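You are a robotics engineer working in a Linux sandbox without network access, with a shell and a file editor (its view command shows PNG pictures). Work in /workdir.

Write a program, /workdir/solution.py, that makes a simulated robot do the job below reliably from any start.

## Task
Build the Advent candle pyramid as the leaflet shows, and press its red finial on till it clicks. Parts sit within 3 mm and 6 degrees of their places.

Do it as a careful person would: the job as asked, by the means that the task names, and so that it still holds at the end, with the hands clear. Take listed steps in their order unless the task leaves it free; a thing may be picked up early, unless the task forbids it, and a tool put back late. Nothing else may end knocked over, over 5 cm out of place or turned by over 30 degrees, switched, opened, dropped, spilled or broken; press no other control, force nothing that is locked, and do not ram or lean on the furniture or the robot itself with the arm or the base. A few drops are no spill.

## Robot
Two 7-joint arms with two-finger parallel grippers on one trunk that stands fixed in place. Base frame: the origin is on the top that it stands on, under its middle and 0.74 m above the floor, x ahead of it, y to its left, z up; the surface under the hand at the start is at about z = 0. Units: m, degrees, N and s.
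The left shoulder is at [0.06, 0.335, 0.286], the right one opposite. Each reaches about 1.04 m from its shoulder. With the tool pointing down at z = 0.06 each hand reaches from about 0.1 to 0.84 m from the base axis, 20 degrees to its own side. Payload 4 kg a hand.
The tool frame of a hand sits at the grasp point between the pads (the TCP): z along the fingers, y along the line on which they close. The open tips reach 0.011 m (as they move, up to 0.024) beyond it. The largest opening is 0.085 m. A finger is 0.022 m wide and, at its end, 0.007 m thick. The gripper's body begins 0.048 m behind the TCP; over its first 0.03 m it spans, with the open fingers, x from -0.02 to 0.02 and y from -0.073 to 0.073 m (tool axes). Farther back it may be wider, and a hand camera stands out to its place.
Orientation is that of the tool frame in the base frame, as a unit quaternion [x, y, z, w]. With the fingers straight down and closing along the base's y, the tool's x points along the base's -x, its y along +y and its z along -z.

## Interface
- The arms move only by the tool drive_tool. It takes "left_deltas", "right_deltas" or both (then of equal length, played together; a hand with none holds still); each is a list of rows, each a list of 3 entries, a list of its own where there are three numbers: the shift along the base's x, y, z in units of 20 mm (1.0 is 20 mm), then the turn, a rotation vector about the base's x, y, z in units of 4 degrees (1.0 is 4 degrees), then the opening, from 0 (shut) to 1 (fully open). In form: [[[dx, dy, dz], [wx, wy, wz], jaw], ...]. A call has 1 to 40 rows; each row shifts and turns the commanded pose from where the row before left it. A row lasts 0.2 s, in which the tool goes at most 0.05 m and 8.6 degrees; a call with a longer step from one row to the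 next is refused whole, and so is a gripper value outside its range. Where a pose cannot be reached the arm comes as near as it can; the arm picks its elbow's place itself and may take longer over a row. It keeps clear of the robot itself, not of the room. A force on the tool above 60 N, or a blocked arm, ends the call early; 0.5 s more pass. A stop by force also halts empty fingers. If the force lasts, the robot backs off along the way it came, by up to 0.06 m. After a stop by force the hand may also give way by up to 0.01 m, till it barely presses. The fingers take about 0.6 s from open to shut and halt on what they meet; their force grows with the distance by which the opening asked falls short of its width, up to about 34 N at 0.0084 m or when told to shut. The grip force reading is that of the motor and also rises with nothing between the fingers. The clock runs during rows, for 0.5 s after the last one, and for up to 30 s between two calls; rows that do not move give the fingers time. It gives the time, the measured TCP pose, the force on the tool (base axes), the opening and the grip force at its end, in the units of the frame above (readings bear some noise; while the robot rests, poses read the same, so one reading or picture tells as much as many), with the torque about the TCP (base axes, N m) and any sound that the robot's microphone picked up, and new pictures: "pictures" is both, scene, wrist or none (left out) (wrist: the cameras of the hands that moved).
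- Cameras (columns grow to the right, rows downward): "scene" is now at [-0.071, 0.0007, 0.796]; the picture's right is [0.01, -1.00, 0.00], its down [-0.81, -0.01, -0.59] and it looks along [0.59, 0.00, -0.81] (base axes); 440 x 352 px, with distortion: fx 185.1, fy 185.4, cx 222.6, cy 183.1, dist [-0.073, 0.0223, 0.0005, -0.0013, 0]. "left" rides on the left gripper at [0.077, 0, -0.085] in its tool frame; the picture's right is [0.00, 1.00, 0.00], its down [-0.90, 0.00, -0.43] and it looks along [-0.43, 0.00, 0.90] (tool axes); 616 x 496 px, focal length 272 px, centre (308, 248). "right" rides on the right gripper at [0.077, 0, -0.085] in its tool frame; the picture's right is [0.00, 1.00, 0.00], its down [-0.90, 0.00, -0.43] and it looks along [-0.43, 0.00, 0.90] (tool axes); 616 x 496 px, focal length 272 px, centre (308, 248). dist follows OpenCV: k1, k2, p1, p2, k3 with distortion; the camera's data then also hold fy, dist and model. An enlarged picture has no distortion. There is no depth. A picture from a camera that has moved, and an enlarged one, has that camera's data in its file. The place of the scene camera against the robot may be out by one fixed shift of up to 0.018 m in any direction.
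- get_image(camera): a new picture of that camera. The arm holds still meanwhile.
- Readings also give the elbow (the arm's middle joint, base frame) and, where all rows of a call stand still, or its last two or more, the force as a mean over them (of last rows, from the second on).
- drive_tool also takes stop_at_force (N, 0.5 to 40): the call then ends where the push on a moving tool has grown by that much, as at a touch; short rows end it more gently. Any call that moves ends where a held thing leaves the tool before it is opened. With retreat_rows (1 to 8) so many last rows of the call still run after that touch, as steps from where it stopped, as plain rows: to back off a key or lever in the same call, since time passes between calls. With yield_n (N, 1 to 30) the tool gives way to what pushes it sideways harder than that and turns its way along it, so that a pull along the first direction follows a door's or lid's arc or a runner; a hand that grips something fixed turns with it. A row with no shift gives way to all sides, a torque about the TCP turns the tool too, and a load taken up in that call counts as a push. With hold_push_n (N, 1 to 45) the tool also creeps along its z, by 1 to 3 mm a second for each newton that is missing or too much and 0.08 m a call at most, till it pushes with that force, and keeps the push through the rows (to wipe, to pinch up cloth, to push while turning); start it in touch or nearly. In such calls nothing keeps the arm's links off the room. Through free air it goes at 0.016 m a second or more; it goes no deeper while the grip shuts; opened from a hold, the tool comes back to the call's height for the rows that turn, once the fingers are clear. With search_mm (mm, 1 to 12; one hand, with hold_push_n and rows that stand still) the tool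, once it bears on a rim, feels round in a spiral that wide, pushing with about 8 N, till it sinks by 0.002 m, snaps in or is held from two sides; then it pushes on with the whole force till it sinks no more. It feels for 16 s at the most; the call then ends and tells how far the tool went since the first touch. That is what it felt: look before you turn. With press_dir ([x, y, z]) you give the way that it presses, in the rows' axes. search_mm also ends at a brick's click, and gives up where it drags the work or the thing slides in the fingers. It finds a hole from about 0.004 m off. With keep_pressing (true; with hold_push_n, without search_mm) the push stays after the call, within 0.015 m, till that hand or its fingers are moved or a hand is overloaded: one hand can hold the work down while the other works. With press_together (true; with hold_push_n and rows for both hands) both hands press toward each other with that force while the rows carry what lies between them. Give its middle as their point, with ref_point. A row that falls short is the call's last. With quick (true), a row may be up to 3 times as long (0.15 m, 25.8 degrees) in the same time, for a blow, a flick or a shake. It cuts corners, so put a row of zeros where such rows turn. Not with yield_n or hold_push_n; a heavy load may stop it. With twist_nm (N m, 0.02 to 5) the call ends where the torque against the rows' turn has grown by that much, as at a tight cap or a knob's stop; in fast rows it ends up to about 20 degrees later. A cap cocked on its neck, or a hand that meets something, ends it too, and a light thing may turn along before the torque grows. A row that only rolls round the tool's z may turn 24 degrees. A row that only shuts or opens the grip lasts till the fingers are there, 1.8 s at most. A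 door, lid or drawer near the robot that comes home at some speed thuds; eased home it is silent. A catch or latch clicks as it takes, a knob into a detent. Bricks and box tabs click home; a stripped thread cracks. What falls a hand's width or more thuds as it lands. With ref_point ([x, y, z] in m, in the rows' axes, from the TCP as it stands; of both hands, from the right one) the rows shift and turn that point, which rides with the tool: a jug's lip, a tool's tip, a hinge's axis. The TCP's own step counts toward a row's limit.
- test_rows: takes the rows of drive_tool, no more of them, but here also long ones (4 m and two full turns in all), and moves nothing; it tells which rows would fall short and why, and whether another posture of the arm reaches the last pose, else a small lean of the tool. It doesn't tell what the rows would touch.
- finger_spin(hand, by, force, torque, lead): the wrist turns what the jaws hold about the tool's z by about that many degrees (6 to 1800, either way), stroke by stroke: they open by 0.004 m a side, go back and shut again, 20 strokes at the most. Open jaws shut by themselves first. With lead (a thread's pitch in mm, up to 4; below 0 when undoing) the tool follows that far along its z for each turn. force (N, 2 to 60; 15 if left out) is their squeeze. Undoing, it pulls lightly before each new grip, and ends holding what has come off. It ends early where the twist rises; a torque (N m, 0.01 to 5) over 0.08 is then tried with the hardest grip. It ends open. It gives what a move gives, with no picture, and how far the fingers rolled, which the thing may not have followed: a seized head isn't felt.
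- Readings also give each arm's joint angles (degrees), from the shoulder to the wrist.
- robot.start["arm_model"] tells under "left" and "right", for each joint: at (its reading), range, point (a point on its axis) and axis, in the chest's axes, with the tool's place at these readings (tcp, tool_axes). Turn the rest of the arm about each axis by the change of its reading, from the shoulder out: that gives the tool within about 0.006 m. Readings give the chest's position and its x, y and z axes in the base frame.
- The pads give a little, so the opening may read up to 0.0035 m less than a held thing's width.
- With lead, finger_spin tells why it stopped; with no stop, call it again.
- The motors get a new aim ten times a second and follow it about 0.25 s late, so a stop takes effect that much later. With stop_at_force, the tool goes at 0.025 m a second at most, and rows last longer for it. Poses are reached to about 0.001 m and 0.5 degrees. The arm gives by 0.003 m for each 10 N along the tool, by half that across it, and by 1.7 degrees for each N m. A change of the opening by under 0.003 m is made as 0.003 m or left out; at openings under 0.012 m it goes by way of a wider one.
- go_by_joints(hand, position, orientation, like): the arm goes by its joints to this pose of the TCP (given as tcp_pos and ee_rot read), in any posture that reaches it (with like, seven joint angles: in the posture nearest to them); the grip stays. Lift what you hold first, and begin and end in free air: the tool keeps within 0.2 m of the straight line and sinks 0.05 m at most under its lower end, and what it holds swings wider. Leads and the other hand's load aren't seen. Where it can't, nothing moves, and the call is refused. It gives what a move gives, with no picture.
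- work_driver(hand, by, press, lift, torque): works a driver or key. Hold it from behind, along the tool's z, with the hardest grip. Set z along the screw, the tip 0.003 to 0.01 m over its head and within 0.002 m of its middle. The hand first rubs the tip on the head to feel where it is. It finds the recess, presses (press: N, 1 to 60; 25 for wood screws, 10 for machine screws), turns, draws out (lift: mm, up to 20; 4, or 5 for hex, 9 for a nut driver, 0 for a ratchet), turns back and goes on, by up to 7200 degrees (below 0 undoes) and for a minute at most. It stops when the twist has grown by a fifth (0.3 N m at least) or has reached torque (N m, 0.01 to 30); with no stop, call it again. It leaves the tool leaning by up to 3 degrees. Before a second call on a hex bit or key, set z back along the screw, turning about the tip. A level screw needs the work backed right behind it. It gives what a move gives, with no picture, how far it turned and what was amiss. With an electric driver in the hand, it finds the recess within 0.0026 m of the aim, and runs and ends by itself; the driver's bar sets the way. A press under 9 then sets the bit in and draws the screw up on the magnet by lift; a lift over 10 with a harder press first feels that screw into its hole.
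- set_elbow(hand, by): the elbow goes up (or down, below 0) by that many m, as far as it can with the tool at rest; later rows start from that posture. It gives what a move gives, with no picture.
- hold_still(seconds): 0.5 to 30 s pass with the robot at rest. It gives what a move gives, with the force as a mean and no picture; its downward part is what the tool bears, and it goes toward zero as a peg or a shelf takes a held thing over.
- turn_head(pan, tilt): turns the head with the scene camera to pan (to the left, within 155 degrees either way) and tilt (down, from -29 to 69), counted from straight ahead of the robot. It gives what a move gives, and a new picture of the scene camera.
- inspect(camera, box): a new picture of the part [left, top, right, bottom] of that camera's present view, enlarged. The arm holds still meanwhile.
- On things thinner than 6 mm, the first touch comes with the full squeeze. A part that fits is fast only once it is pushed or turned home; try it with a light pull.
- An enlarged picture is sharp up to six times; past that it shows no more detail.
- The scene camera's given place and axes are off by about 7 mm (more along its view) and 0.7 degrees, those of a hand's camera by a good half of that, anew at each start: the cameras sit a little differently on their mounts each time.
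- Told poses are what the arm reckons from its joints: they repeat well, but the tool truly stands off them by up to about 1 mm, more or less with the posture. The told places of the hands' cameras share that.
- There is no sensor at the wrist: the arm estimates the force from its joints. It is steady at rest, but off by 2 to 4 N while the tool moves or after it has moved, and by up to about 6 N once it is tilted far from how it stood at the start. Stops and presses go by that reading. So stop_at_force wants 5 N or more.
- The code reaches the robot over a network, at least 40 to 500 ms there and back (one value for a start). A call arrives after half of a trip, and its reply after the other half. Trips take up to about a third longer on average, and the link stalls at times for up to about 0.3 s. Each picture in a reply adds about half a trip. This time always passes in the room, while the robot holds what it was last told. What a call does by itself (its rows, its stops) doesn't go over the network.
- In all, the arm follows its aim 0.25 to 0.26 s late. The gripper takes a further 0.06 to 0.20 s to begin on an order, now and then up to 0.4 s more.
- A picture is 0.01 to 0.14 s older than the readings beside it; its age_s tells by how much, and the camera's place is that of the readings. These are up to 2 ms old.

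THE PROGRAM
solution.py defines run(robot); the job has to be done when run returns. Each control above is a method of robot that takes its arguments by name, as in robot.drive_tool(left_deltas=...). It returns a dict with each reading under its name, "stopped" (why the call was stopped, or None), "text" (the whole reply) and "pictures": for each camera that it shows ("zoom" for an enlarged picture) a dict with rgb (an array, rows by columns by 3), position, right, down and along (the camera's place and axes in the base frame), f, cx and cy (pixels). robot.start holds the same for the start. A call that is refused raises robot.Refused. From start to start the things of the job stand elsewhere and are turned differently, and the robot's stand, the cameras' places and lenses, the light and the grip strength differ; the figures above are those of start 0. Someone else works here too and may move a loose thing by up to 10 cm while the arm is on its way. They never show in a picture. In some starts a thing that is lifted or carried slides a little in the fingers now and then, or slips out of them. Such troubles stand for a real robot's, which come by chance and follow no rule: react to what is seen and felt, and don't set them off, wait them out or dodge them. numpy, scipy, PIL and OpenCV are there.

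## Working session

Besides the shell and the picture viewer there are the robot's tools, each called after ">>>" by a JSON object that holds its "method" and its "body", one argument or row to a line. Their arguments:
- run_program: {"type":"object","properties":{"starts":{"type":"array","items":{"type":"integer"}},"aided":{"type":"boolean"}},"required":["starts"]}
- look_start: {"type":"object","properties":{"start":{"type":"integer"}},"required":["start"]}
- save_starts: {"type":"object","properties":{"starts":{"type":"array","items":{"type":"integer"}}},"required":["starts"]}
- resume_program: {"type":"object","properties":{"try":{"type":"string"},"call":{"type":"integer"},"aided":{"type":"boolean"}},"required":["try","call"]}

Start 0 reads:
time: 0.0
left_tcp_pos: [0.4268, 0.1703, 0.2553]
left_ee_rot: [0.0, 1.0, 0.0, 0.0]
left_contact_force: [0.0, 0.0, 0.0]
left_torque: [0.0, 0.0, 0.0]
left_finger_gap: 0.0851
left_grip_force: 0.0
left_joint angles: [-4.4, 19.5, -37.2, 97.3, 12.6, 67.5, 143.9]
left_elbow: [0.1961, 0.347, 0.684]
right_tcp_pos: [0.4846, -0.2466, 0.2694]
right_ee_rot: [0.001, 1.0, 0.001, 0.001]
right_contact_force: [0.0, 0.0, 0.0]
right_torque: [0.0, 0.0, 0.0]
right_finger_gap: 0.0851
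right_grip_force: 0.0
right_joint angles: [-30.1, 34.1, -68.1, 89.2, 32.0, 78.5, 138.9]
right_elbow: [0.255, -0.4541, 0.6379]
chest position: [-0.0001, 0.0001, 0.2858]
chest axes: [[1.0, -0.0004, 0.0], [0.0004, 1.0, 0.0], [0.0, 0.0, 1.0]]
head pan, tilt: [0.4, 53.7]
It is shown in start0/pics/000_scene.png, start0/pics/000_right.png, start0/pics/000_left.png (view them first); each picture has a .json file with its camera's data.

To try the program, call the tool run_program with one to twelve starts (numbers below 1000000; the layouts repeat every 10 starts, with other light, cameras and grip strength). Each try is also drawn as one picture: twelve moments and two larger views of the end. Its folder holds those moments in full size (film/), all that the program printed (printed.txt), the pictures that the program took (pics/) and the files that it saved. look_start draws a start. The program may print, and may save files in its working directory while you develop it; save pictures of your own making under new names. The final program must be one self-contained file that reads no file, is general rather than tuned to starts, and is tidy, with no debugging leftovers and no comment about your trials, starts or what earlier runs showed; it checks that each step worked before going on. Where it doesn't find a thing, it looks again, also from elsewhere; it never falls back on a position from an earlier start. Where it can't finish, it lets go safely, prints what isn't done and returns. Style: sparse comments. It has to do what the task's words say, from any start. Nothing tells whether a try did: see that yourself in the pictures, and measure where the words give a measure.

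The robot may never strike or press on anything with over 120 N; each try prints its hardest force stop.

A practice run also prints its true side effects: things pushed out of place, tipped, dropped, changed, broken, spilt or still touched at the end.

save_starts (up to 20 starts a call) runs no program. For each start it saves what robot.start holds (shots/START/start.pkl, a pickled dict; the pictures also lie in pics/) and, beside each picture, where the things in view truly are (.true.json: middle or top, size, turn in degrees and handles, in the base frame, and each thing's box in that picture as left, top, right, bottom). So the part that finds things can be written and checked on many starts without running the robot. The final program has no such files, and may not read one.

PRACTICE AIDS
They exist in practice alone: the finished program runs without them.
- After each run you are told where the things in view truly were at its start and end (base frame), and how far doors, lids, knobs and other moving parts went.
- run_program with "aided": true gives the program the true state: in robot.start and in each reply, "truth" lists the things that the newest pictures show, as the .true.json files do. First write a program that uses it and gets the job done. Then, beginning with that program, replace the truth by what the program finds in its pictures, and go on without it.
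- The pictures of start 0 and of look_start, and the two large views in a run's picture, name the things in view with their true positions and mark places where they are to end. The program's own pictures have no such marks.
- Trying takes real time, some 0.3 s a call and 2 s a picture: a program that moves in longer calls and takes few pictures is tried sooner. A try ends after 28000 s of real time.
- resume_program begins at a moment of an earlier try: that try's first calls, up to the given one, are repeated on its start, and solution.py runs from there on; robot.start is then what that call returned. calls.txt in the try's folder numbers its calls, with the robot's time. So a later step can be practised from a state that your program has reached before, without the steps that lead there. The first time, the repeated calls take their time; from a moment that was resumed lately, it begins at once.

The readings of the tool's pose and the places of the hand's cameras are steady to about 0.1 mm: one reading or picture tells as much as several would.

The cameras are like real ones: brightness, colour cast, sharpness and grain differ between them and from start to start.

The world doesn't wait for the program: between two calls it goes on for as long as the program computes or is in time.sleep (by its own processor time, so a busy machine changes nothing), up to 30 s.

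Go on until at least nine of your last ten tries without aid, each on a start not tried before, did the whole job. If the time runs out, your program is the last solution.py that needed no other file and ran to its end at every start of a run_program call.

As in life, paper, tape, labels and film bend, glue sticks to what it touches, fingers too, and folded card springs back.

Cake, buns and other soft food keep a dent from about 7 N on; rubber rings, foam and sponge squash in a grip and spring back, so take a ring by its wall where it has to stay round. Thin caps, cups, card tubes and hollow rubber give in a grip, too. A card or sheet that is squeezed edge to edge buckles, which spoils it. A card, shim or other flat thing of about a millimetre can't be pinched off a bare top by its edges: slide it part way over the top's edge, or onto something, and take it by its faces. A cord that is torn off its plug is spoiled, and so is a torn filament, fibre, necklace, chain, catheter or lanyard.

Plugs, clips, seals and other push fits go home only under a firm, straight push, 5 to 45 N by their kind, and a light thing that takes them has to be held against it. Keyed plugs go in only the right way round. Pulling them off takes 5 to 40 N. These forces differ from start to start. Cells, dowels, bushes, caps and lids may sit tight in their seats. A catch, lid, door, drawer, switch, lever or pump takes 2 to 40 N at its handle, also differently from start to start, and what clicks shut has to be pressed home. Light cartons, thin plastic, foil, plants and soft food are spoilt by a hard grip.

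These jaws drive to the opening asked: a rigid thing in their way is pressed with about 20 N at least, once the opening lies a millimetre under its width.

```bash
cd /workdir; ls -laR . | head -50; cat start0/pics/*.json; nproc; free -g; python3 -V
```

```text
.:
total 16
drwxr-xr-x  4 agent agent 4096 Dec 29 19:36 .
drwxr-xr-x 22 root  root  4096 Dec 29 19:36 ..
drwxr-xr-x  2 agent agent 4096 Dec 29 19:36 pics
drwxr-xr-x  3 agent agent 4096 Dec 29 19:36 start0

./pics:
total 8
drwxr-xr-x 2 agent agent 4096 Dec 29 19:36 .
drwxr-xr-x 4 agent agent 4096 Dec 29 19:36 ..

./start0:
total 12
drwxr-xr-x 3 agent agent 4096 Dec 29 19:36 .
drwxr-xr-x 4 agent agent 4096 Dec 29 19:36 ..
drwxr-xr-x 2 agent agent 4096 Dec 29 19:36 pics

./start0/pics:
total 1048
drwxr-xr-x 2 agent agent   4096 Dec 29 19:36 .
drwxr-xr-x 3 agent agent   4096 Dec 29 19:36 ..
-rw-r--r-- 1 agent agent    191 Jan  1  1970 000_left.json
-rw-r--r-- 1 agent agent 402218 Jan  1  1970 000_left.png
-rw-r--r-- 1 agent agent    196 Jan  1  1970 000_right.json
-rw-r--r-- 1 agent agent 413544 Jan  1  1970 000_right.png
-rw-r--r-- 1 agent agent    272 Jan  1  1970 000_scene.json
-rw-r--r-- 1 agent agent 232419 Jan  1  1970 000_scene.png
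{"position": [0.35, 0.1701, 0.3392], "right": [0.0005, 1.0, 0.0013], "down": [0.9031, -0.001, 0.4295], "along": [0.4295, 0.001, -0.9031], "f": 272.5, "cx": 308.0, "cy": 248.0, "age_s": 0.052}{"position": [0.4083, -0.2464, 0.3539], "right": [0.0026, 1.0, 0.0022], "down": [0.9026, -0.0033, 0.4304], "along": [0.4304, 0.0009, -0.9026], "f": 272.5, "cx": 308.0, "cy": 248.0, "age_s": 0.036}{"position": [-0.071, 0.0007, 0.796], "right": [0.0073, -1.0, 0.0], "down": [-0.8058, -0.0058, -0.5921], "along": [0.5921, 0.0043, -0.8058], "f": 185.1, "cx": 222.6, "cy": 183.1, "fy": 185.4, "dist": [-0.073, 0.0223, 0.0005, -0.0013, 0], "model": "radial", "age_s": 0.025}2
               total        used        free      shared  buff/cache   available
Mem:               3           0           3           0           0           3
Swap:              0           0           0
Python 3.13.15
```

View /workdir/start0/pics/000_scene.png

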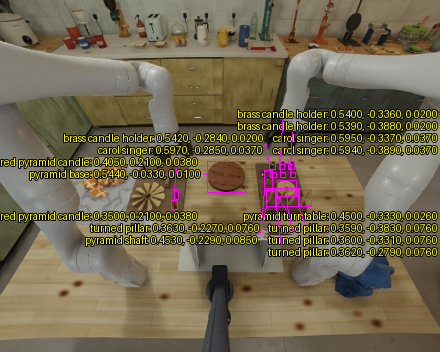

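View /workdir/start0/pics/000_right.png

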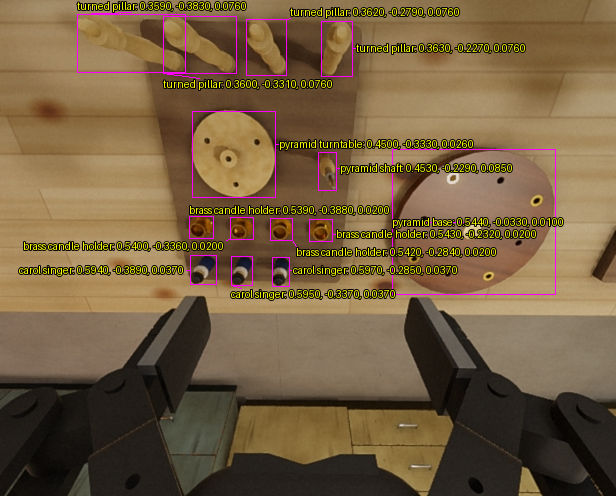

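View /workdir/start0/pics/000_left.png

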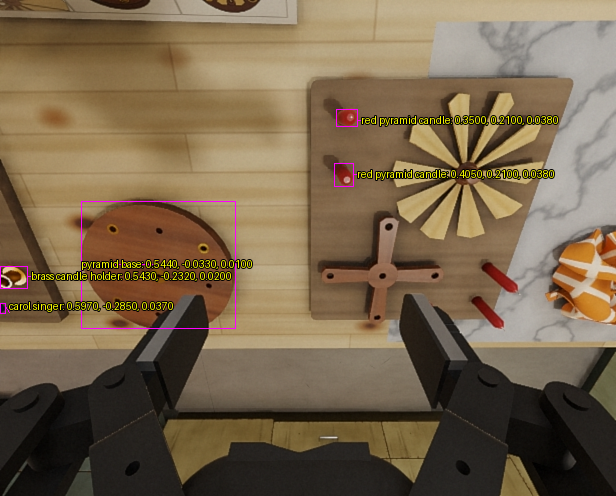

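>>> {"method": "save_starts", "body": {
  "starts": [0,1,2,3,4,5,6,7,8,9,10,11,12,13,14,15,16,17,18,19]
}}

```text
shots/0: start.pkl, pics/000_scene.true.json, pics/000_right.true.json, pics/000_left.true.json
shots/1: start.pkl, pics/000_scene.true.json, pics/000_right.true.json, pics/000_left.true.json
shots/2: start.pkl, pics/000_scene.true.json, pics/000_right.true.json, pics/000_left.true.json
shots/3: start.pkl, pics/000_scene.true.json, pics/000_right.true.json, pics/000_left.true.json
shots/4: start.pkl, pics/000_scene.true.json, pics/000_right.true.json, pics/000_left.true.json
shots/5: start.pkl, pics/000_scene.true.json, pics/000_right.true.json, pics/000_left.true.json
shots/6: start.pkl, pics/000_scene.true.json, pics/000_right.true.json, pics/000_left.true.json
shots/7: start.pkl, pics/000_scene.true.json, pics/000_right.true.json, pics/000_left.true.json
shots/8: start.pkl, pics/000_scene.true.json, pics/000_right.true.json, pics/000_left.true.json
shots/9: start.pkl, pics/000_scene.true.json, pics/000_right.true.json, pics/000_left.true.json
shots/10: start.pkl, pics/000_scene.true.json, pics/000_right.true.json, pics/000_left.true.json
shots/11: start.pkl, pics/000_scene.true.json, pics/000_right.true.json, pics/000_left.true.json
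shots/12: start.pkl, pics/000_scene.true.json, pics/000_right.true.json, pics/000_left.true.json
shots/13: start.pkl, pics/000_scene.true.json, pics/000_right.true.json, pics/000_left.true.json
shots/14: start.pkl, pics/000_scene.true.json, pics/000_right.true.json, pics/000_left.true.json
shots/15: start.pkl, pics/000_scene.true.json, pics/000_right.true.json, pics/000_left.true.json
shots/16: start.pkl, pics/000_scene.true.json, pics/000_right.true.json, pics/000_left.true.json
shots/17: start.pkl, pics/000_scene.true.json, pics/000_right.true.json, pics/000_left.true.json
shots/18: start.pkl, pics/000_scene.true.json, pics/000_right.true.json, pics/000_left.true.json
shots/19: start.pkl, pics/000_scene.true.json, pics/000_right.true.json, pics/000_left.true.json
```

>>> {"method": "look_start", "body": {
  "start": 1
}}

```text
time: 0.0
left_tcp_pos: [0.362, 0.1031, 0.3484]
left_ee_rot: [0.0, 1.0, 0.0, 0.0]
left_contact_force: [0.0, 0.0, 0.0]
left_torque: [0.0, 0.0, 0.0]
left_finger_gap: 0.0851
left_grip_force: 0.0
left_joint angles: [16.6, 10.5, -24.6, 88.2, 4.5, 82.2, 138.5]
left_elbow: [0.1328, 0.3141, 0.6999]
right_tcp_pos: [0.4756, -0.2632, 0.3041]
right_ee_rot: [0.001, 1.0, 0.0, 0.001]
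right_contact_force: [0.0, 0.0, 0.0]
right_torque: [0.0, 0.0, 0.0]
right_finger_gap: 0.0851
right_grip_force: 0.0
right_joint angles: [-36.0, 35.8, -78.7, 86.6, 35.1, 86.1, 137.2]
right_elbow: [0.2479, -0.48, 0.6311]
chest position: [-0.0, -0.0, 0.2858]
chest axes: [[1.0, -0.0004, 0.0], [0.0004, 1.0, 0.0], [0.0, 0.0, 1.0]]
head pan, tilt: [-7.9, 43.5]
pictures: runs/002_start1/pics/000_scene.png, runs/002_start1/pics/000_right.png, runs/002_start1/pics/000_left.png
```

```bash
cd /workdir; ls shots/0 shots/0/pics; for c in scene right left; do echo $c; cat shots/0/pics/000_$c.true.json; echo; done; python3 -c "
import pickle
d=pickle.load(open('shots/0/start.pkl','rb'))
for k,v in d.items():
    if k=='pictures':
        for c,p in v.items(): print(c,{a:(b if a!='rgb' else b.shape) for a,b in p.items()})
    else: print(k,':',v)
"
```

```text
shots/0:
pics
start.pkl

shots/0/pics:
000_left.json
000_left.png
000_left.true.json
000_right.json
000_right.png
000_right.true.json
000_scene.json
000_scene.png
000_scene.true.json
scene
{"time_s": 0.0, "things": [{"name": "pyramid base", "centre": [0.544, -0.033, 0.01], "size": [0.199, 0.199, 0.02], "yaw": 76.0, "tilt": 0, "foot_top_z": [0.0, 0.02], "box": [207, 161, 245, 192]}, {"name": "pyramid turntable", "centre": [0.45, -0.333, 0.026], "size": [0.094, 0.094, 0.042], "yaw": 89.0, "tilt": 0, "foot_top_z": [0.005, 0.047], "box": [277, 180, 296, 196]}, {"name": "carol singer", "centre": [0.594, -0.389, 0.037], "size": [0.021, 0.021, 0.054], "yaw": 89.0, "tilt": 0, "foot_top_z": [0.01, 0.064], "box": [288, 161, 294, 169]}, {"name": "carol singer", "centre": [0.595, -0.337, 0.037], "size": [0.021, 0.021, 0.054], "yaw": 89.0, "tilt": 0, "foot_top_z": [0.01, 0.064], "box": [279, 161, 284, 169]}, {"name": "carol singer", "centre":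 [0.597, -0.285, 0.037], "size": [0.021, 0.021, 0.054], "yaw": 89.0, "tilt": 0, "foot_top_z": [0.01, 0.064], "box": [269, 161, 275, 169]}, {"name": "turned pillar", "centre": [0.359, -0.383, 0.076], "size": [0.016, 0.016, 0.142], "yaw": 89.0, "tilt": 0, "foot_top_z": [0.005, 0.147], "box": [298, 189, 311, 206]}, {"name": "brass candle holder", "centre": [0.539, -0.388, 0.02], "size": [0.029, 0.029, 0.029], "yaw": 89.0, "tilt": 0, "foot_top_z": [0.005, 0.034], "box": [290, 172, 295, 177]}, {"name": "turned pillar", "centre": [0.36, -0.331, 0.076], "size": [0.016, 0.016, 0.142], "yaw": 89.0, "tilt": 0, "foot_top_z": [0.005, 0.147], "box": [287, 188, 299, 206]}, {"name": "brass candle holder", "centre": [0.54, -0.336, 0.02], "size": [0.029, 0.029, 0.029], "yaw": 89.0, "tilt": 0, "foot_top_z": [0.005, 0.034], "box": [280, 172, 285, 177]}, {"name": "turned pillar", "centre": [0.362, -0.279, 0.076], "size": [0.016, 0.016, 0.142], "yaw": 89.0, "tilt": 0, "foot_top_z": [0.005, 0.147], "box": [276, 188, 287, 206]}, {"name": "brass candle holder", "centre": [0.542, -0.284, 0.02], "size": [0.029, 0.029, 0.029], "yaw": 89.0, "tilt": 0, "foot_top_z": [0.005, 0.034], "box": [270, 172, 276, 177]}, {"name": "turned pillar", "centre": [0.363, -0.227, 0.076], "size": [0.016, 0.016, 0.142], "yaw": 89.0, "tilt": 0, "foot_top_z": [0.005, 0.147], "box": [266, 188, 275, 206]}, {"name": "brass candle holder", "centre": [0.543, -0.232, 0.02], "size": [0.029, 0.029, 0.029], "yaw": 89.0, "tilt": 0, "foot_top_z": [0.005, 0.034]}, {"name": "pyramid shaft", "centre": [0.453, -0.229, 0.085], "size": [0.014, 0.014, 0.161], "yaw": 89.0, "tilt": 0, "foot_top_z": [0.004, 0.165], "box": [264, 170, 272, 190]}, {"name": "red pyramid candle", "centre": [0.35, 0.21, 0.038], "size": [0.014, 0.014, 0.068], "yaw":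 90.0, "tilt": 0, "foot_top_z": [0.004, 0.072], "box": [171, 200, 177, 209]}, {"name": "red pyramid candle", "centre": [0.405, 0.21, 0.038], "size": [0.014, 0.014, 0.068], "yaw": 90.0, "tilt": 0, "foot_top_z": [0.004, 0.072], "box": [174, 190, 178, 199]}]}
right
{"time_s": 0.0, "things": [{"name": "pyramid base", "centre": [0.544, -0.033, 0.01], "size": [0.199, 0.199, 0.02], "yaw": 76.0, "tilt": 0, "foot_top_z": [0.0, 0.02], "box": [392, 149, 555, 294]}, {"name": "pyramid turntable", "centre": [0.45, -0.333, 0.026], "size": [0.094, 0.094, 0.042], "yaw": 89.0, "tilt": 0, "foot_top_z": [0.005, 0.047], "box": [192, 111, 275, 197]}, {"name": "carol singer", "centre": [0.594, -0.389, 0.037], "size": [0.021, 0.021, 0.054], "yaw": 89.0, "tilt": 0, "foot_top_z": [0.01, 0.064], "box": [190, 255, 216, 284]}, {"name": "carol singer", "centre": [0.595, -0.337, 0.037], "size": [0.021, 0.021, 0.054], "yaw": 89.0, "tilt": 0, "foot_top_z": [0.01, 0.064], "box": [231, 256, 252, 285]}, {"name": "carol singer", "centre": [0.597, -0.285, 0.037], "size": [0.021, 0.021, 0.054], "yaw": 89.0, "tilt": 0, "foot_top_z": [0.01, 0.064], "box": [272, 257, 289, 286]}, {"name": "turned pillar", "centre": [0.359, -0.383, 0.076], "size": [0.016, 0.016, 0.142], "yaw": 89.0, "tilt": 0, "foot_top_z": [0.005, 0.147], "box": [77, 14, 185, 72]}, {"name": "brass candle holder", "centre": [0.539, -0.388, 0.02], "size": [0.029, 0.029, 0.029], "yaw": 89.0, "tilt": 0, "foot_top_z": [0.005, 0.034], "box": [189, 216, 213, 238]}, {"name": "turned pillar", "centre": [0.36, -0.331, 0.076], "size": [0.016, 0.016, 0.142], "yaw": 89.0, "tilt": 0, "foot_top_z": [0.005, 0.147], "box": [163, 16, 236, 73]}, {"name": "brass candle holder", "centre": [0.54, -0.336, 0.02], "size": [0.029, 0.029, 0.029], "yaw": 89.0, "tilt": 0, "foot_top_z":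 [0.005, 0.034], "box": [230, 217, 253, 239]}, {"name": "turned pillar", "centre": [0.362, -0.279, 0.076], "size": [0.016, 0.016, 0.142], "yaw": 89.0, "tilt": 0, "foot_top_z": [0.005, 0.147], "box": [246, 19, 286, 75]}, {"name": "brass candle holder", "centre": [0.542, -0.284, 0.02], "size": [0.029, 0.029, 0.029], "yaw": 89.0, "tilt": 0, "foot_top_z": [0.005, 0.034], "box": [270, 218, 292, 240]}, {"name": "turned pillar", "centre": [0.363, -0.227, 0.076], "size": [0.016, 0.016, 0.142], "yaw": 89.0, "tilt": 0, "foot_top_z": [0.005, 0.147], "box": [321, 21, 352, 76]}, {"name": "brass candle holder", "centre": [0.543, -0.232, 0.02], "size": [0.029, 0.029, 0.029], "yaw": 89.0, "tilt": 0, "foot_top_z": [0.005, 0.034], "box": [309, 219, 332, 241]}, {"name": "pyramid shaft", "centre": [0.453, -0.229, 0.085], "size": [0.014, 0.014, 0.161], "yaw": 89.0, "tilt": 0, "foot_top_z": [0.004, 0.165], "box": [318, 152, 336, 190]}, {"name": "red pyramid candle", "centre": [0.35, 0.21, 0.038], "size": [0.014, 0.014, 0.068], "yaw": 90.0, "tilt": 0, "foot_top_z": [0.004, 0.072]}, {"name": "red pyramid candle", "centre": [0.405, 0.21, 0.038], "size": [0.014, 0.014, 0.068], "yaw": 90.0, "tilt": 0, "foot_top_z": [0.004, 0.072]}]}
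left
{"time_s": 0.0, "things": [{"name": "pyramid base", "centre": [0.544, -0.033, 0.01], "size": [0.199, 0.199, 0.02], "yaw": 76.0, "tilt": 0, "foot_top_z": [0.0, 0.02], "box": [81, 201, 235, 328]}, {"name": "pyramid turntable", "centre": [0.45, -0.333, 0.026], "size": [0.094, 0.094, 0.042], "yaw": 89.0, "tilt": 0, "foot_top_z": [0.005, 0.047]}, {"name": "carol singer", "centre": [0.594, -0.389, 0.037], "size": [0.021, 0.021, 0.054], "yaw": 89.0, "tilt": 0, "foot_top_z": [0.01, 0.064]}, {"name": "carol singer", "centre": [0.595, -0.337, 0.037], "size": [0.021, 0.021, 0.054], "yaw": 89.0, "tilt": 0, "foot_top_z": [0.01, 0.064]}, {"name": "carol singer", "centre": [0.597, -0.285, 0.037], "size": [0.021, 0.021, 0.054], "yaw": 89.0, "tilt": 0, "foot_top_z": [0.01, 0.064], "box": [0, 303, 5, 313]}, {"name": "turned pillar", "centre": [0.359, -0.383, 0.076], "size": [0.016, 0.016, 0.142], "yaw": 89.0, "tilt": 0, "foot_top_z": [0.005, 0.147]}, {"name": "brass candle holder", "centre": [0.539, -0.388, 0.02], "size": [0.029, 0.029, 0.029], "yaw": 89.0, "tilt": 0, "foot_top_z": [0.005, 0.034]}, {"name": "turned pillar", "centre": [0.36, -0.331, 0.076], "size": [0.016, 0.016, 0.142], "yaw": 89.0, "tilt": 0, "foot_top_z": [0.005, 0.147]}, {"name": "brass candle holder", "centre": [0.54, -0.336, 0.02], "size": [0.029, 0.029, 0.029], "yaw": 89.0, "tilt": 0, "foot_top_z": [0.005, 0.034]}, {"name": "turned pillar", "centre": [0.362, -0.279, 0.076], "size": [0.016, 0.016, 0.142], "yaw": 89.0, "tilt": 0, "foot_top_z": [0.005, 0.147]}, {"name": "brass candle holder", "centre": [0.542, -0.284, 0.02], "size": [0.029, 0.029, 0.029], "yaw": 89.0, "tilt": 0, "foot_top_z": [0.005, 0.034]}, {"name": "turned pillar", "centre": [0.363, -0.227, 0.076], "size": [0.016, 0.016, 0.142], "yaw": 89.0, "tilt":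 0, "foot_top_z": [0.005, 0.147]}, {"name": "brass candle holder", "centre": [0.543, -0.232, 0.02], "size": [0.029, 0.029, 0.029], "yaw": 89.0, "tilt": 0, "foot_top_z": [0.005, 0.034], "box": [0, 266, 27, 288]}, {"name": "pyramid shaft", "centre": [0.453, -0.229, 0.085], "size": [0.014, 0.014, 0.161], "yaw": 89.0, "tilt": 0, "foot_top_z": [0.004, 0.165]}, {"name": "red pyramid candle", "centre": [0.35, 0.21, 0.038], "size": [0.014, 0.014, 0.068], "yaw": 90.0, "tilt": 0, "foot_top_z": [0.004, 0.072], "box": [336, 109, 357, 126]}, {"name": "red pyramid candle", "centre": [0.405, 0.21, 0.038], "size": [0.014, 0.014, 0.068], "yaw": 90.0, "tilt": 0, "foot_top_z": [0.004, 0.072], "box": [334, 163, 353, 186]}]}
stopped : None
text : time: 0.0
left_tcp_pos: [0.4268, 0.1703, 0.2553]
left_ee_rot: [0.0, 1.0, 0.0, 0.0]
left_contact_force: [0.0, 0.0, 0.0]
left_torque: [0.0, 0.0, 0.0]
left_finger_gap: 0.0851
left_grip_force: 0.0
left_joint angles: [-4.4, 19.5, -37.2, 97.3, 12.6, 67.5, 143.9]
left_elbow: [0.1961, 0.347, 0.684]
right_tcp_pos: [0.4846, -0.2466, 0.2694]
right_ee_rot: [0.001, 1.0, 0.001, 0.001]
right_contact_force: [0.0, 0.0, 0.0]
right_torque: [0.0, 0.0, 0.0]
right_finger_gap: 0.0851
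right_grip_force: 0.0
right_joint angles: [-30.1, 34.1, -68.1, 89.2, 32.0, 78.5, 138.9]
right_elbow: [0.255, -0.4541, 0.6379]
chest position: [-0.0001, 0.0001, 0.2858]
chest axes: [[1.0, -0.0004, 0.0], [0.0004, 1.0, 0.0], [0.0, 0.0, 1.0]]
head pan, tilt: [0.4, 53.7]
time : 0.0
left_tcp_pos : [0.4268, 0.1703, 0.2553]
left_ee_rot : [0.0, 1.0, 0.0, 0.0]
left_contact_force : [0.0, 0.0, 0.0]
left_torque : [0.0, 0.0, 0.0]
left_finger_gap : 0.0851
left_grip_force : 0.0
left_joint angles : [-4.4, 19.5, -37.2, 97.3, 12.6, 67.5, 143.9]
left_elbow : [0.1961, 0.347, 0.684]
right_tcp_pos : [0.4846, -0.2466, 0.2694]
right_ee_rot : [0.001, 1.0, 0.001, 0.001]
right_contact_force : [0.0, 0.0, 0.0]
right_torque : [0.0, 0.0, 0.0]
right_finger_gap : 0.0851
right_grip_force : 0.0
right_joint angles : [-30.1, 34.1, -68.1, 89.2, 32.0, 78.5, 138.9]
right_elbow : [0.255, -0.4541, 0.6379]
chest position : [-0.0001, 0.0001, 0.2858]
chest axes : [[1.0, -0.0004, 0.0], [0.0004, 1.0, 0.0], [0.0, 0.0, 1.0]]
head pan, tilt : [0.4, 53.7]
scene {'position': array([-7.10e-02,  7.00e-04,  7.96e-01]), 'right': array([ 0.0073, -1.    ,  0.    ]), 'down': array([-0.8058, -0.0058, -0.5921]), 'along': array([ 0.5921,  0.0043, -0.8058]), 'f': 185.1, 'cx': 222.6, 'cy': 183.1, 'fy': 185.4, 'dist': array([-0.073 ,  0.0223,  0.0005, -0.0013,  0.    ]), 'model': 'radial', 'age_s': 0.025, 'rgb': (352, 440, 3)}
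right {'position': array([ 0.4083, -0.2464,  0.3539]), 'right': array([0.0026, 1.    , 0.0022]), 'down': array([ 0.9026, -0.0033,  0.4304]), 'along': array([ 4.304e-01,  9.000e-04, -9.026e-01]), 'f': 272.5, 'cx': 308.0, 'cy': 248.0, 'age_s': 0.036, 'rgb': (496, 616, 3)}
left {'position': array([0.35  , 0.1701, 0.3392]), 'right': array([5.0e-04, 1.0e+00, 1.3e-03]), 'down': array([ 0.9031, -0.001 ,  0.4295]), 'along': array([ 0.4295,  0.001 , -0.9031]), 'f': 272.5, 'cx': 308.0, 'cy': 248.0, 'age_s': 0.052, 'rgb': (496, 616, 3)}
arm_model : {'left': {'at': [-4.39, 19.47, -37.23, 97.32, 12.63, 67.48, 143.86], 'range': [[-175.0, 175.0], [-126.0, 126.0], [-175.0, 175.0], [2.0, 145.0], [-175.0, 175.0], [-117.0, 117.0], [-175.0, 175.0]], 'point': [[0.06, 0.33, -0.1283], [0.0596, 0.3354, 0.0], [0.129, 0.3471, 0.1984], [0.1957, 0.3471, 0.398], [0.3479, 0.2283, 0.3194], [0.4268, 0.1704, 0.2788], [0.4267, 0.1704, 0.1114]], 'axis': [[0.0, 0.0, -1.0], [-0.0765, 0.9971, 0.0], [0.3323, 0.0255, 0.9428], [0.5078, 0.8375, -0.2016], [0.746, -0.5446, -0.3833], [0.5897, 0.8076, 0.0003], [0.0, 0.0004, -1.0]], 'slides': [False, False, False, False, False, False, False], 'tcp': [0.4267, 0.1704, -0.0307], 'tool_axes': [[-1.0, 0.0, 0.0], [0.0, 1.0, 0.0004], [0.0, 0.0004, -1.0]]}, 'right': {'at': [-30.11, 34.09, -68.09, 89.15, 32.0, 78.54, 138.87], 'range': [[-175.0, 175.0], [-126.0, 126.0], [-175.0, 175.0], [2.0, 145.0], [-175.0, 175.0], [-117.0, 117.0], [-175.0, 175.0]], 'point': [[0.06, -0.33, -0.1283], [0.0573, -0.3346, 0.0], [0.1561, -0.3993, 0.1743], [0.255, -0.454, 0.3518], [0.4062, -0.3154, 0.3141], [0.4845, -0.2471, 0.2932], [0.4845, -0.2467, 0.1258]], 'axis': [[0.0, 0.0, 1.0], [0.5017, 0.8651, 0.0], [-0.4848, 0.2812, -0.8282], [-0.4775, 0.7083, 0.52], [-0.7399, -0.6433, 0.1969], [-0.6561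, 0.7547, 0.0004], [-0.0011, -0.0015, 1.0]], 'slides': [False, False, False, False, False, False, False], 'tcp': [0.4847, -0.2465, -0.0163], 'tool_axes': [[-1.0, 0.0022, -0.0011], [0.0022, 1.0, 0.0015], [0.0011, 0.0015, -1.0]]}}
```

```bash
cd /workdir; mkdir -p v; python3 -c "
from PIL import Image
import numpy as np
ims=[Image.open(f'shots/{i}/pics/000_scene.png') for i in range(10)]
W,H=ims[0].size
o=Image.new('RGB',(W*4,H*3))
for i,m in enumerate(ims): o.paste(m,((i%4)*W,(i//4)*H))
o.save('v/scenes.png')
"
```

```text
(no output)
```

View /workdir/v/scenes.png

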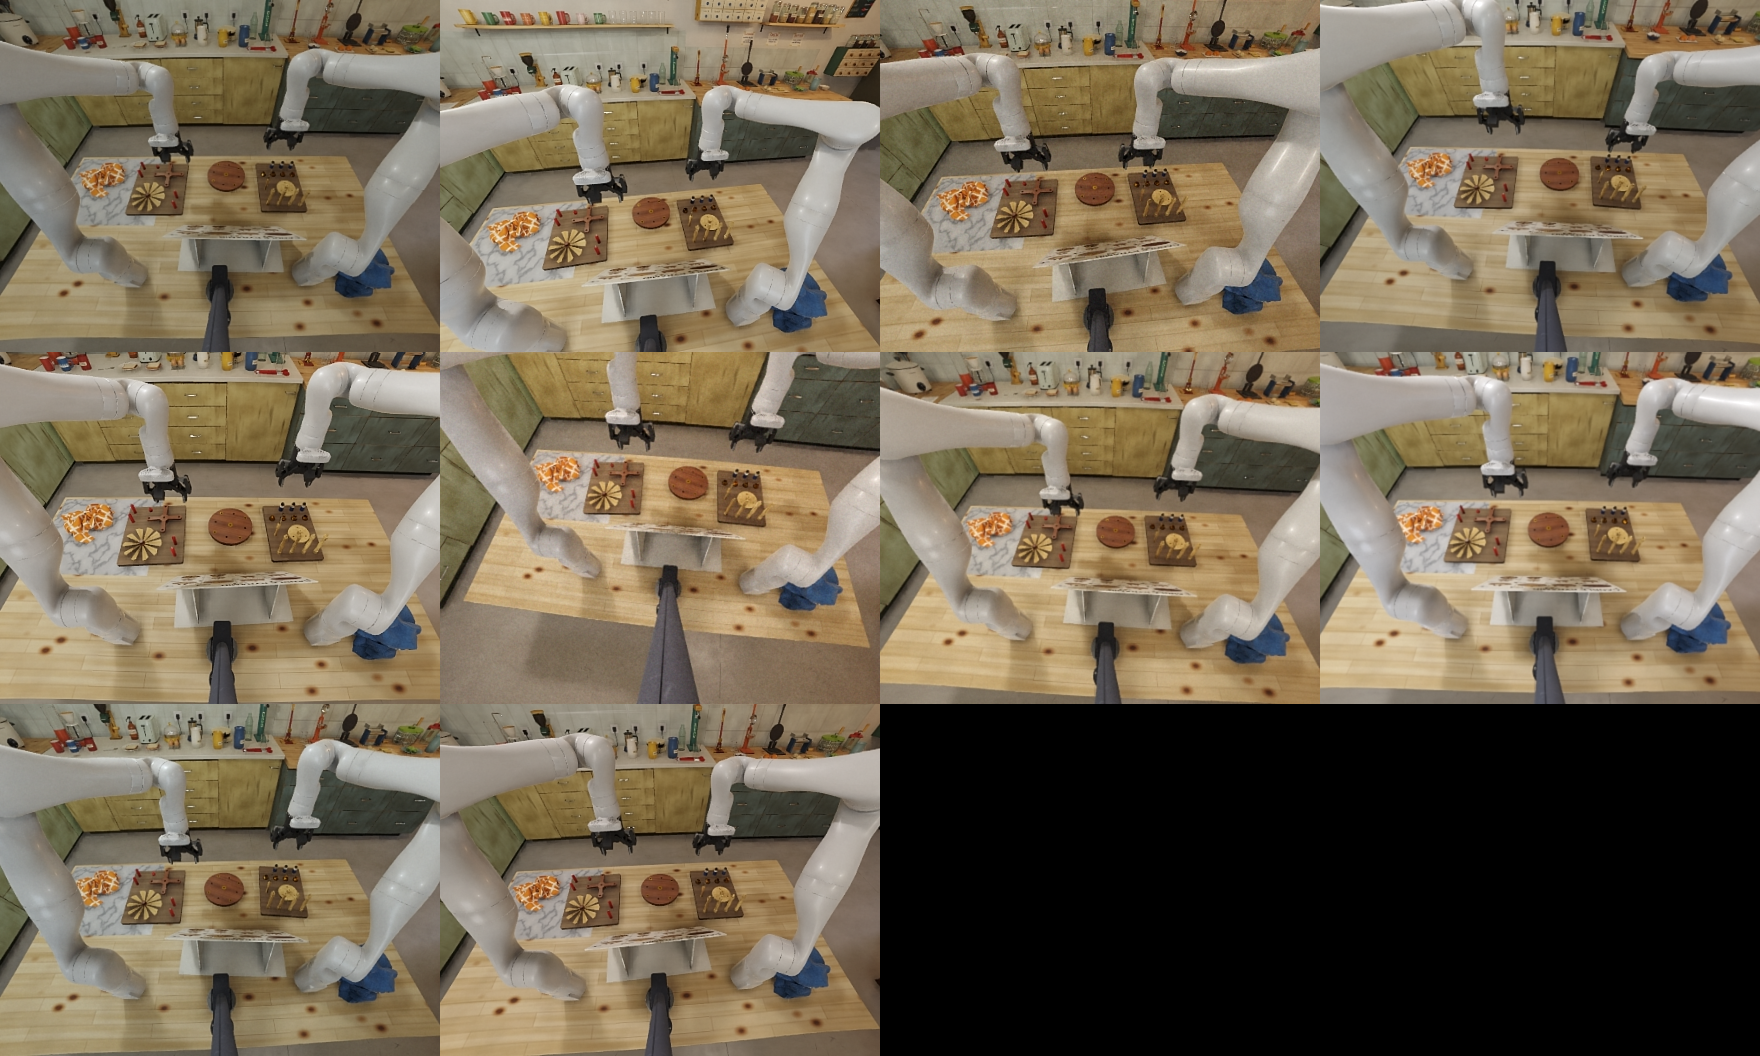

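```bash
cd /workdir; python3 -c "
import json,pickle
for s in range(20):
    d=pickle.load(open(f'shots/{s}/start.pkl','rb'))
    seen={}
    for c in ['scene','left','right']:
        for t in json.load(open(f'shots/{s}/pics/000_{c}.true.json'))['things']:
            seen[(t['name'],tuple(t['centre']))]=t
    print('START',s,d['left_tcp_pos'],d['right_tcp_pos'],d['chest position'],d['head pan, tilt'],len(seen))
    if s<4:
        for k,t in sorted(seen.items()): print('   ',t['name'],t['centre'],t['size'],t['yaw'],t['foot_top_z'],{a:b for a,b in t.items() if a not in ('name','centre','size','yaw','foot_top_z','box','tilt')})
    else:
        for k,t in sorted(seen.items()):
            if t['name'] in ('pyramid base','pyramid turntable'): print('   ',t['name'],t['centre'],t['size'],t['yaw'])
"
```

```text
START 0 [0.4268, 0.1703, 0.2553] [0.4846, -0.2466, 0.2694] [-0.0001, 0.0001, 0.2858] [0.4, 53.7] 16
    brass candle holder [0.539, -0.388, 0.02] [0.029, 0.029, 0.029] 89.0 [0.005, 0.034] {}
    brass candle holder [0.54, -0.336, 0.02] [0.029, 0.029, 0.029] 89.0 [0.005, 0.034] {}
    brass candle holder [0.542, -0.284, 0.02] [0.029, 0.029, 0.029] 89.0 [0.005, 0.034] {}
    brass candle holder [0.543, -0.232, 0.02] [0.029, 0.029, 0.029] 89.0 [0.005, 0.034] {}
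    carol singer [0.594, -0.389, 0.037] [0.021, 0.021, 0.054] 89.0 [0.01, 0.064] {}
    carol singer [0.595, -0.337, 0.037] [0.021, 0.021, 0.054] 89.0 [0.01, 0.064] {}
    carol singer [0.597, -0.285, 0.037] [0.021, 0.021, 0.054] 89.0 [0.01, 0.064] {}
    pyramid base [0.544, -0.033, 0.01] [0.199, 0.199, 0.02] 76.0 [0.0, 0.02] {}
    pyramid shaft [0.453, -0.229, 0.085] [0.014, 0.014, 0.161] 89.0 [0.004, 0.165] {}
    pyramid turntable [0.45, -0.333, 0.026] [0.094, 0.094, 0.042] 89.0 [0.005, 0.047] {}
    red pyramid candle [0.35, 0.21, 0.038] [0.014, 0.014, 0.068] 90.0 [0.004, 0.072] {}
    red pyramid candle [0.405, 0.21, 0.038] [0.014, 0.014, 0.068] 90.0 [0.004, 0.072] {}
    turned pillar [0.359, -0.383, 0.076] [0.016, 0.016, 0.142] 89.0 [0.005, 0.147] {}
    turned pillar [0.36, -0.331, 0.076] [0.016, 0.016, 0.142] 89.0 [0.005, 0.147] {}
    turned pillar [0.362, -0.279, 0.076] [0.016, 0.016, 0.142] 89.0 [0.005, 0.147] {}
    turned pillar [0.363, -0.227, 0.076] [0.016, 0.016, 0.142] 89.0 [0.005, 0.147] {}
START 1 [0.362, 0.1031, 0.3484] [0.4756, -0.2632, 0.3041] [-0.0, -0.0, 0.2858] [-7.9, 43.5] 16
    brass candle holder [0.535, -0.388, 0.02] [0.029, 0.029, 0.029] 90.0 [0.005, 0.034] {}
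    brass candle holder [0.535, -0.336, 0.02] [0.029, 0.029, 0.029] 90.0 [0.005, 0.034] {}
    brass candle holder [0.535, -0.284, 0.02] [0.029, 0.029, 0.029] 90.0 [0.005, 0.034] {}
    brass candle holder [0.535, -0.232, 0.02] [0.029, 0.029, 0.029] 90.0 [0.005, 0.034] {}
    carol singer [0.59, -0.388, 0.037] [0.021, 0.021, 0.054] 90.0 [0.01, 0.064] {}
    carol singer [0.59, -0.336, 0.037] [0.021, 0.021, 0.054] 90.0 [0.01, 0.064] {}
    carol singer [0.59, -0.284, 0.037] [0.021, 0.021, 0.054] 90.0 [0.01, 0.064] {}
    pyramid base [0.556, -0.053, 0.01] [0.199, 0.199, 0.02] 96.0 [0.0, 0.02] {}
    pyramid shaft [0.445, -0.232, 0.085] [0.014, 0.014, 0.161] 90.0 [0.004, 0.165] {}
    pyramid turntable [0.445, -0.336, 0.026] [0.094, 0.094, 0.042] 90.0 [0.005, 0.047] {}
    red pyramid candle [0.353, 0.199, 0.038] [0.014, 0.014, 0.068] 93.0 [0.004, 0.072] {}
    red pyramid candle [0.408, 0.202, 0.038] [0.014, 0.014, 0.068] 93.0 [0.004, 0.072] {}
    turned pillar [0.355, -0.388, 0.076] [0.016, 0.016, 0.142] 90.0 [0.005, 0.147] {}
    turned pillar [0.355, -0.336, 0.076] [0.016, 0.016, 0.142] 90.0 [0.005, 0.147] {}
    turned pillar [0.355, -0.284, 0.076] [0.016, 0.016, 0.142] 90.0 [0.005, 0.147] {}
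    turned pillar [0.355, -0.232, 0.076] [0.016, 0.016, 0.142] 90.0 [0.005, 0.147] {}
START 2 [0.4147, 0.1986, 0.314] [0.4267, -0.1716, 0.2881] [0.0001, -0.0, 0.2857] [-3.9, 50.9] 16
    brass candle holder [0.552, -0.227, 0.02] [0.029, 0.029, 0.029] 91.0 [0.005, 0.034] {}
    brass candle holder [0.553, -0.279, 0.02] [0.029, 0.029, 0.029] 91.0 [0.005, 0.034] {}
    brass candle holder [0.554, -0.331, 0.02] [0.029, 0.029, 0.029] 91.0 [0.005, 0.034] {}
    brass candle holder [0.555, -0.383, 0.02] [0.029, 0.029, 0.029] 91.0 [0.005, 0.034] {}
    carol singer [0.608, -0.278, 0.037] [0.021, 0.021, 0.054] 91.0 [0.01, 0.064] {}
    carol singer [0.609, -0.33, 0.037] [0.021, 0.021, 0.054] 91.0 [0.01, 0.064] {}
    carol singer [0.61, -0.382, 0.037] [0.021, 0.021, 0.054] 91.0 [0.01, 0.064] {}
    pyramid base [0.55, -0.014, 0.01] [0.199, 0.199, 0.02] 83.0 [0.0, 0.02] {}
    pyramid shaft [0.462, -0.228, 0.085] [0.014, 0.014, 0.161] 91.0 [0.004, 0.165] {}
    pyramid turntable [0.464, -0.332, 0.026] [0.094, 0.094, 0.042] 91.0 [0.005, 0.047] {}
    red pyramid candle [0.35, 0.21, 0.038] [0.014, 0.014, 0.068] 90.0 [0.004, 0.072] {}
    red pyramid candle [0.405, 0.21, 0.038] [0.014, 0.014, 0.068] 90.0 [0.004, 0.072] {}
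    turned pillar [0.372, -0.229, 0.076] [0.016, 0.016, 0.142] 91.0 [0.005, 0.147] {}
    turned pillar [0.373, -0.281, 0.076] [0.016, 0.016, 0.142] 91.0 [0.005, 0.147] {}
    turned pillar [0.374, -0.333, 0.076] [0.016, 0.016, 0.142] 91.0 [0.005, 0.147] {}
    turned pillar [0.375, -0.385, 0.076] [0.016, 0.016, 0.142] 91.0 [0.005, 0.147] {}
START 3 [0.4304, 0.1615, 0.3521] [0.4655, -0.2802, 0.2429] [-0.0001, -0.0001, 0.2858] [2.9, 55.9] 16
    brass candle holder [0.548, -0.403, 0.02] [0.029, 0.029, 0.029] 86.0 [0.005, 0.034] {}
    brass candle holder [0.551, -0.351, 0.02] [0.029, 0.029, 0.029] 86.0 [0.005, 0.034] {}
    brass candle holder [0.554, -0.299, 0.02] [0.029, 0.029, 0.029] 86.0 [0.005, 0.034] {}
    brass candle holder [0.558, -0.248, 0.02] [0.029, 0.029, 0.029] 86.0 [0.005, 0.034] {}
    carol singer [0.603, -0.407, 0.037] [0.021, 0.021, 0.054] 86.0 [0.01, 0.064] {}
    carol singer [0.606, -0.355, 0.037] [0.021, 0.021, 0.054] 86.0 [0.01, 0.064] {}
    carol singer [0.609, -0.303, 0.037] [0.021, 0.021, 0.054] 86.0 [0.01, 0.064] {}
    pyramid base [0.519, -0.049, 0.01] [0.199, 0.199, 0.02] 93.0 [0.0, 0.02] {}
    pyramid shaft [0.468, -0.242, 0.085] [0.014, 0.014, 0.161] 86.0 [0.004, 0.165] {}
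    pyramid turntable [0.461, -0.346, 0.026] [0.094, 0.094, 0.042] 86.0 [0.005, 0.047] {}
    red pyramid candle [0.35, 0.2, 0.038] [0.014, 0.014, 0.068] 91.0 [0.004, 0.072] {}
    red pyramid candle [0.405, 0.201, 0.038] [0.014, 0.014, 0.068] 91.0 [0.004, 0.072] {}
    turned pillar [0.368, -0.392, 0.076] [0.016, 0.016, 0.142] 86.0 [0.005, 0.147] {}
    turned pillar [0.372, -0.34, 0.076] [0.016, 0.016, 0.142] 86.0 [0.005, 0.147] {}
    turned pillar [0.375, -0.288, 0.076] [0.016, 0.016, 0.142] 86.0 [0.005, 0.147] {}
    turned pillar [0.378, -0.236, 0.076] [0.016, 0.016, 0.142] 86.0 [0.005, 0.147] {}
START 4 [0.4254, 0.176, 0.2669] [0.4838, -0.2471, 0.2882] [-0.0001, 0.0, 0.2857] [0.6, 55.3] 16
    pyramid base [0.506, -0.035, 0.01] [0.199, 0.199, 0.02] 75.0
    pyramid turntable [0.457, -0.336, 0.026] [0.094, 0.094, 0.042] 92.0
START 5 [0.4298, 0.1639, 0.2981] [0.4904, -0.2365, 0.2789] [0.0, -0.0, 0.2859] [6.4, 66.9] 16
    pyramid base [0.525, -0.052, 0.01] [0.199, 0.199, 0.02] 71.0
    pyramid turntable [0.443, -0.336, 0.026] [0.094, 0.094, 0.042] 89.0
START 6 [0.4263, 0.1711, 0.2542] [0.4919, -0.2313, 0.2912] [-0.0001, 0.0001, 0.2858] [2.7, 53.8] 16
    pyramid base [0.534, -0.034, 0.01] [0.199, 0.199, 0.02] 79.0
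    pyramid turntable [0.474, -0.33, 0.026] [0.094, 0.094, 0.042] 89.0
START 7 [0.44, 0.1343, 0.2939] [0.5212, -0.2991, 0.2755] [0.0001, -0.0, 0.2856] [0.3, 55.2] 16
    pyramid base [0.496, -0.018, 0.01] [0.199, 0.199, 0.02] 99.0
    pyramid turntable [0.454, -0.345, 0.026] [0.094, 0.094, 0.042] 88.0
START 8 [0.4416, 0.1279, 0.2725] [0.4729, -0.2673, 0.3042] [0.0001, 0.0, 0.2859] [-2.3, 53.7] 16
    pyramid base [0.496, -0.029, 0.01] [0.199, 0.199, 0.02] 65.0
    pyramid turntable [0.453, -0.343, 0.026] [0.094, 0.094, 0.042] 83.0
START 9 [0.4412, 0.1281, 0.3365] [0.4914, -0.2329, 0.269] [0.0001, 0.0, 0.2858] [-3.0, 52.6] 16
    pyramid base [0.507, -0.025, 0.01] [0.199, 0.199, 0.02] 81.0
    pyramid turntable [0.445, -0.336, 0.026] [0.094, 0.094, 0.042] 90.0
START 10 [0.4304, 0.1612, 0.2658] [0.5053, -0.2861, 0.3054] [0.0001, 0.0, 0.2858] [2.4, 63.2] 16
    pyramid base [0.544, -0.033, 0.01] [0.199, 0.199, 0.02] 76.0
    pyramid turntable [0.45, -0.333, 0.026] [0.094, 0.094, 0.042] 89.0
START 11 [0.4313, 0.1592, 0.3191] [0.4981, -0.2194, 0.2938] [0.0001, 0.0, 0.2858] [2.8, 60.0] 16
    pyramid base [0.556, -0.053, 0.01] [0.199, 0.199, 0.02] 96.0
    pyramid turntable [0.445, -0.336, 0.026] [0.094, 0.094, 0.042] 90.0
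START 12 [0.4279, 0.1664, 0.2793] [0.5004, -0.2122, 0.266] [-0.0001, -0.0001, 0.2858] [7.6, 57.2] 16
    pyramid base [0.55, -0.014, 0.01] [0.199, 0.199, 0.02] 83.0
    pyramid turntable [0.464, -0.332, 0.026] [0.094, 0.094, 0.042] 91.0
START 13 [0.4333, 0.1541, 0.2634] [0.428, -0.1681, 0.3482] [-0.0002, 0.0001, 0.2858] [-2.4, 55.0] 16
    pyramid base [0.519, -0.049, 0.01] [0.199, 0.199, 0.02] 93.0
    pyramid turntable [0.461, -0.346, 0.026] [0.094, 0.094, 0.042] 86.0
START 14 [0.4241, 0.1776, 0.2707] [0.4661, -0.2794, 0.2765] [-0.0001, 0.0, 0.2858] [-6.8, 54.1] 16
    pyramid base [0.506, -0.035, 0.01] [0.199, 0.199, 0.02] 75.0
    pyramid turntable [0.457, -0.336, 0.026] [0.094, 0.094, 0.042] 92.0
START 15 [0.4414, 0.1294, 0.3162] [0.4884, -0.2392, 0.3258] [-0.0001, 0.0, 0.2857] [4.2, 47.8] 16
    pyramid base [0.525, -0.052, 0.01] [0.199, 0.199, 0.02] 71.0
    pyramid turntable [0.443, -0.336, 0.026] [0.094, 0.094, 0.042] 89.0
START 16 [0.4273, 0.1697, 0.3255] [0.4952, -0.224, 0.2476] [-0.0001, -0.0001, 0.2859] [3.4, 52.9] 16
    pyramid base [0.534, -0.034, 0.01] [0.199, 0.199, 0.02] 79.0
    pyramid turntable [0.474, -0.33, 0.026] [0.094, 0.094, 0.042] 89.0
START 17 [0.4266, 0.172, 0.3346] [0.4247, -0.1758, 0.345] [-0.0, -0.0001, 0.2858] [-3.1, 55.7] 16
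    pyramid base [0.496, -0.018, 0.01] [0.199, 0.199, 0.02] 99.0
    pyramid turntable [0.454, -0.345, 0.026] [0.094, 0.094, 0.042] 88.0
START 18 [0.4416, 0.1293, 0.2544] [0.4728, -0.2675, 0.2495] [0.0, -0.0001, 0.2858] [2.2, 54.8] 16
    pyramid base [0.496, -0.029, 0.01] [0.199, 0.199, 0.02] 65.0
    pyramid turntable [0.453, -0.343, 0.026] [0.094, 0.094, 0.042] 83.0
START 19 [0.4163, 0.1956, 0.3514] [0.4267, -0.1706, 0.3448] [0.0, 0.0001, 0.2856] [2.6, 55.0] 16
    pyramid base [0.507, -0.025, 0.01] [0.199, 0.199, 0.02] 81.0
    pyramid turntable [0.445, -0.336, 0.026] [0.094, 0.094, 0.042] 90.0
```

```bash
cd /workdir; mkdir -p dev; cat > dev/lib0.py <<'EOF'
import numpy as np, pickle, cv2
from scipy.spatial.transform import Rotation as Rot

DOWN = np.array([[-1., 0, 0], [0, 1, 0], [0, 0, -1]])
def Rz(a): return Rot.from_euler('z', a, degrees=True).as_matrix()
def Ry(a): return Rot.from_euler('y', a, degrees=True).as_matrix()
def Rx(a): return Rot.from_euler('x', a, degrees=True).as_matrix()

class Bot:
    def __init__(s, robot):
        s.r = robot; s.last = robot.start; s.jaw = {'left': 1., 'right': 1.}; s.n = 0
    def pose(s, h):
        return np.array(s.last[h+'_tcp_pos']), Rot.from_quat(s.last[h+'_ee_rot']).as_matrix()
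    def move(s, h, p, R=None, jaw=None, step=0.04, **kw):
        p0, R0 = s.pose(h)
        if R is None: R = R0
        if jaw is not None: s.jaw[h] = jaw
        d = np.array(p) - p0
        w = Rot.from_matrix(R @ R0.T).as_rotvec(degrees=True)
        n = int(max(1, np.ceil(np.linalg.norm(d)/step), np.ceil(np.linalg.norm(w)/8)))
        rows = [[(d/n/0.02).tolist(), (w/n/4).tolist(), s.jaw[h]]]*n
        while rows:
            s.last = s.r.drive_tool(**{h+'_deltas': rows[:40]}, **kw); rows = rows[40:]
            if s.last['stopped']: break
        p1, R1 = s.pose(h)
        print('move', h, np.round(p, 4), 'err', np.round((p1-p)*1000, 1), np.round(Rot.from_matrix(R1@R.T).as_rotvec(degrees=True), 2), s.last['stopped'], s.last[h+'_joint angles'], 'F', s.last[h+'_contact_force'])
        return s.last
    def pic(s, h, box=None, name=None):
        r = s.r.get_image(camera=h) if box is None else s.r.inspect(camera=h, box=box)
        p = r['pictures'][h if box is None else 'zoom']
        p = dict(p); p['tcp'] = s.pose(h) if h != 'scene' else None; p['truth'] = r.get('truth'); p['text'] = r['text']
        if name:
            pickle.dump(p, open(name+'.pkl', 'wb'))
            cv2.imwrite(name+'.png', p['rgb'][..., ::-1])
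        return p
EOF
cat dev/lib0.py - > solution.py <<'EOF'

def run(robot):
    b = Bot(robot)
    b.move('left', [0.42, 0.28, 0.3])
    b.move('right', [0.45, -0.1, 0.3], Rz(90) @ DOWN)
    b.move('right', [0.42, -0.02, 0.28], Rz(178) @ DOWN)
    b.pic('right', name='l0')
    b.move('right', [0.36, -0.0, 0.22], Ry(25) @ Rz(178) @ DOWN)
    p = b.pic('right', name='l1')
    print(p['text'])
    p = b.pic('right', box=[0, 0, 308, 248], name='l2')
    print(p['text'], p['rgb'].shape, p['f'], p['cx'], p['cy'])
    b.pic('right', box=[308, 0, 616, 248], name='l3')
    b.pic('scene', name='s')
EOF
```

```text
(no output)
```

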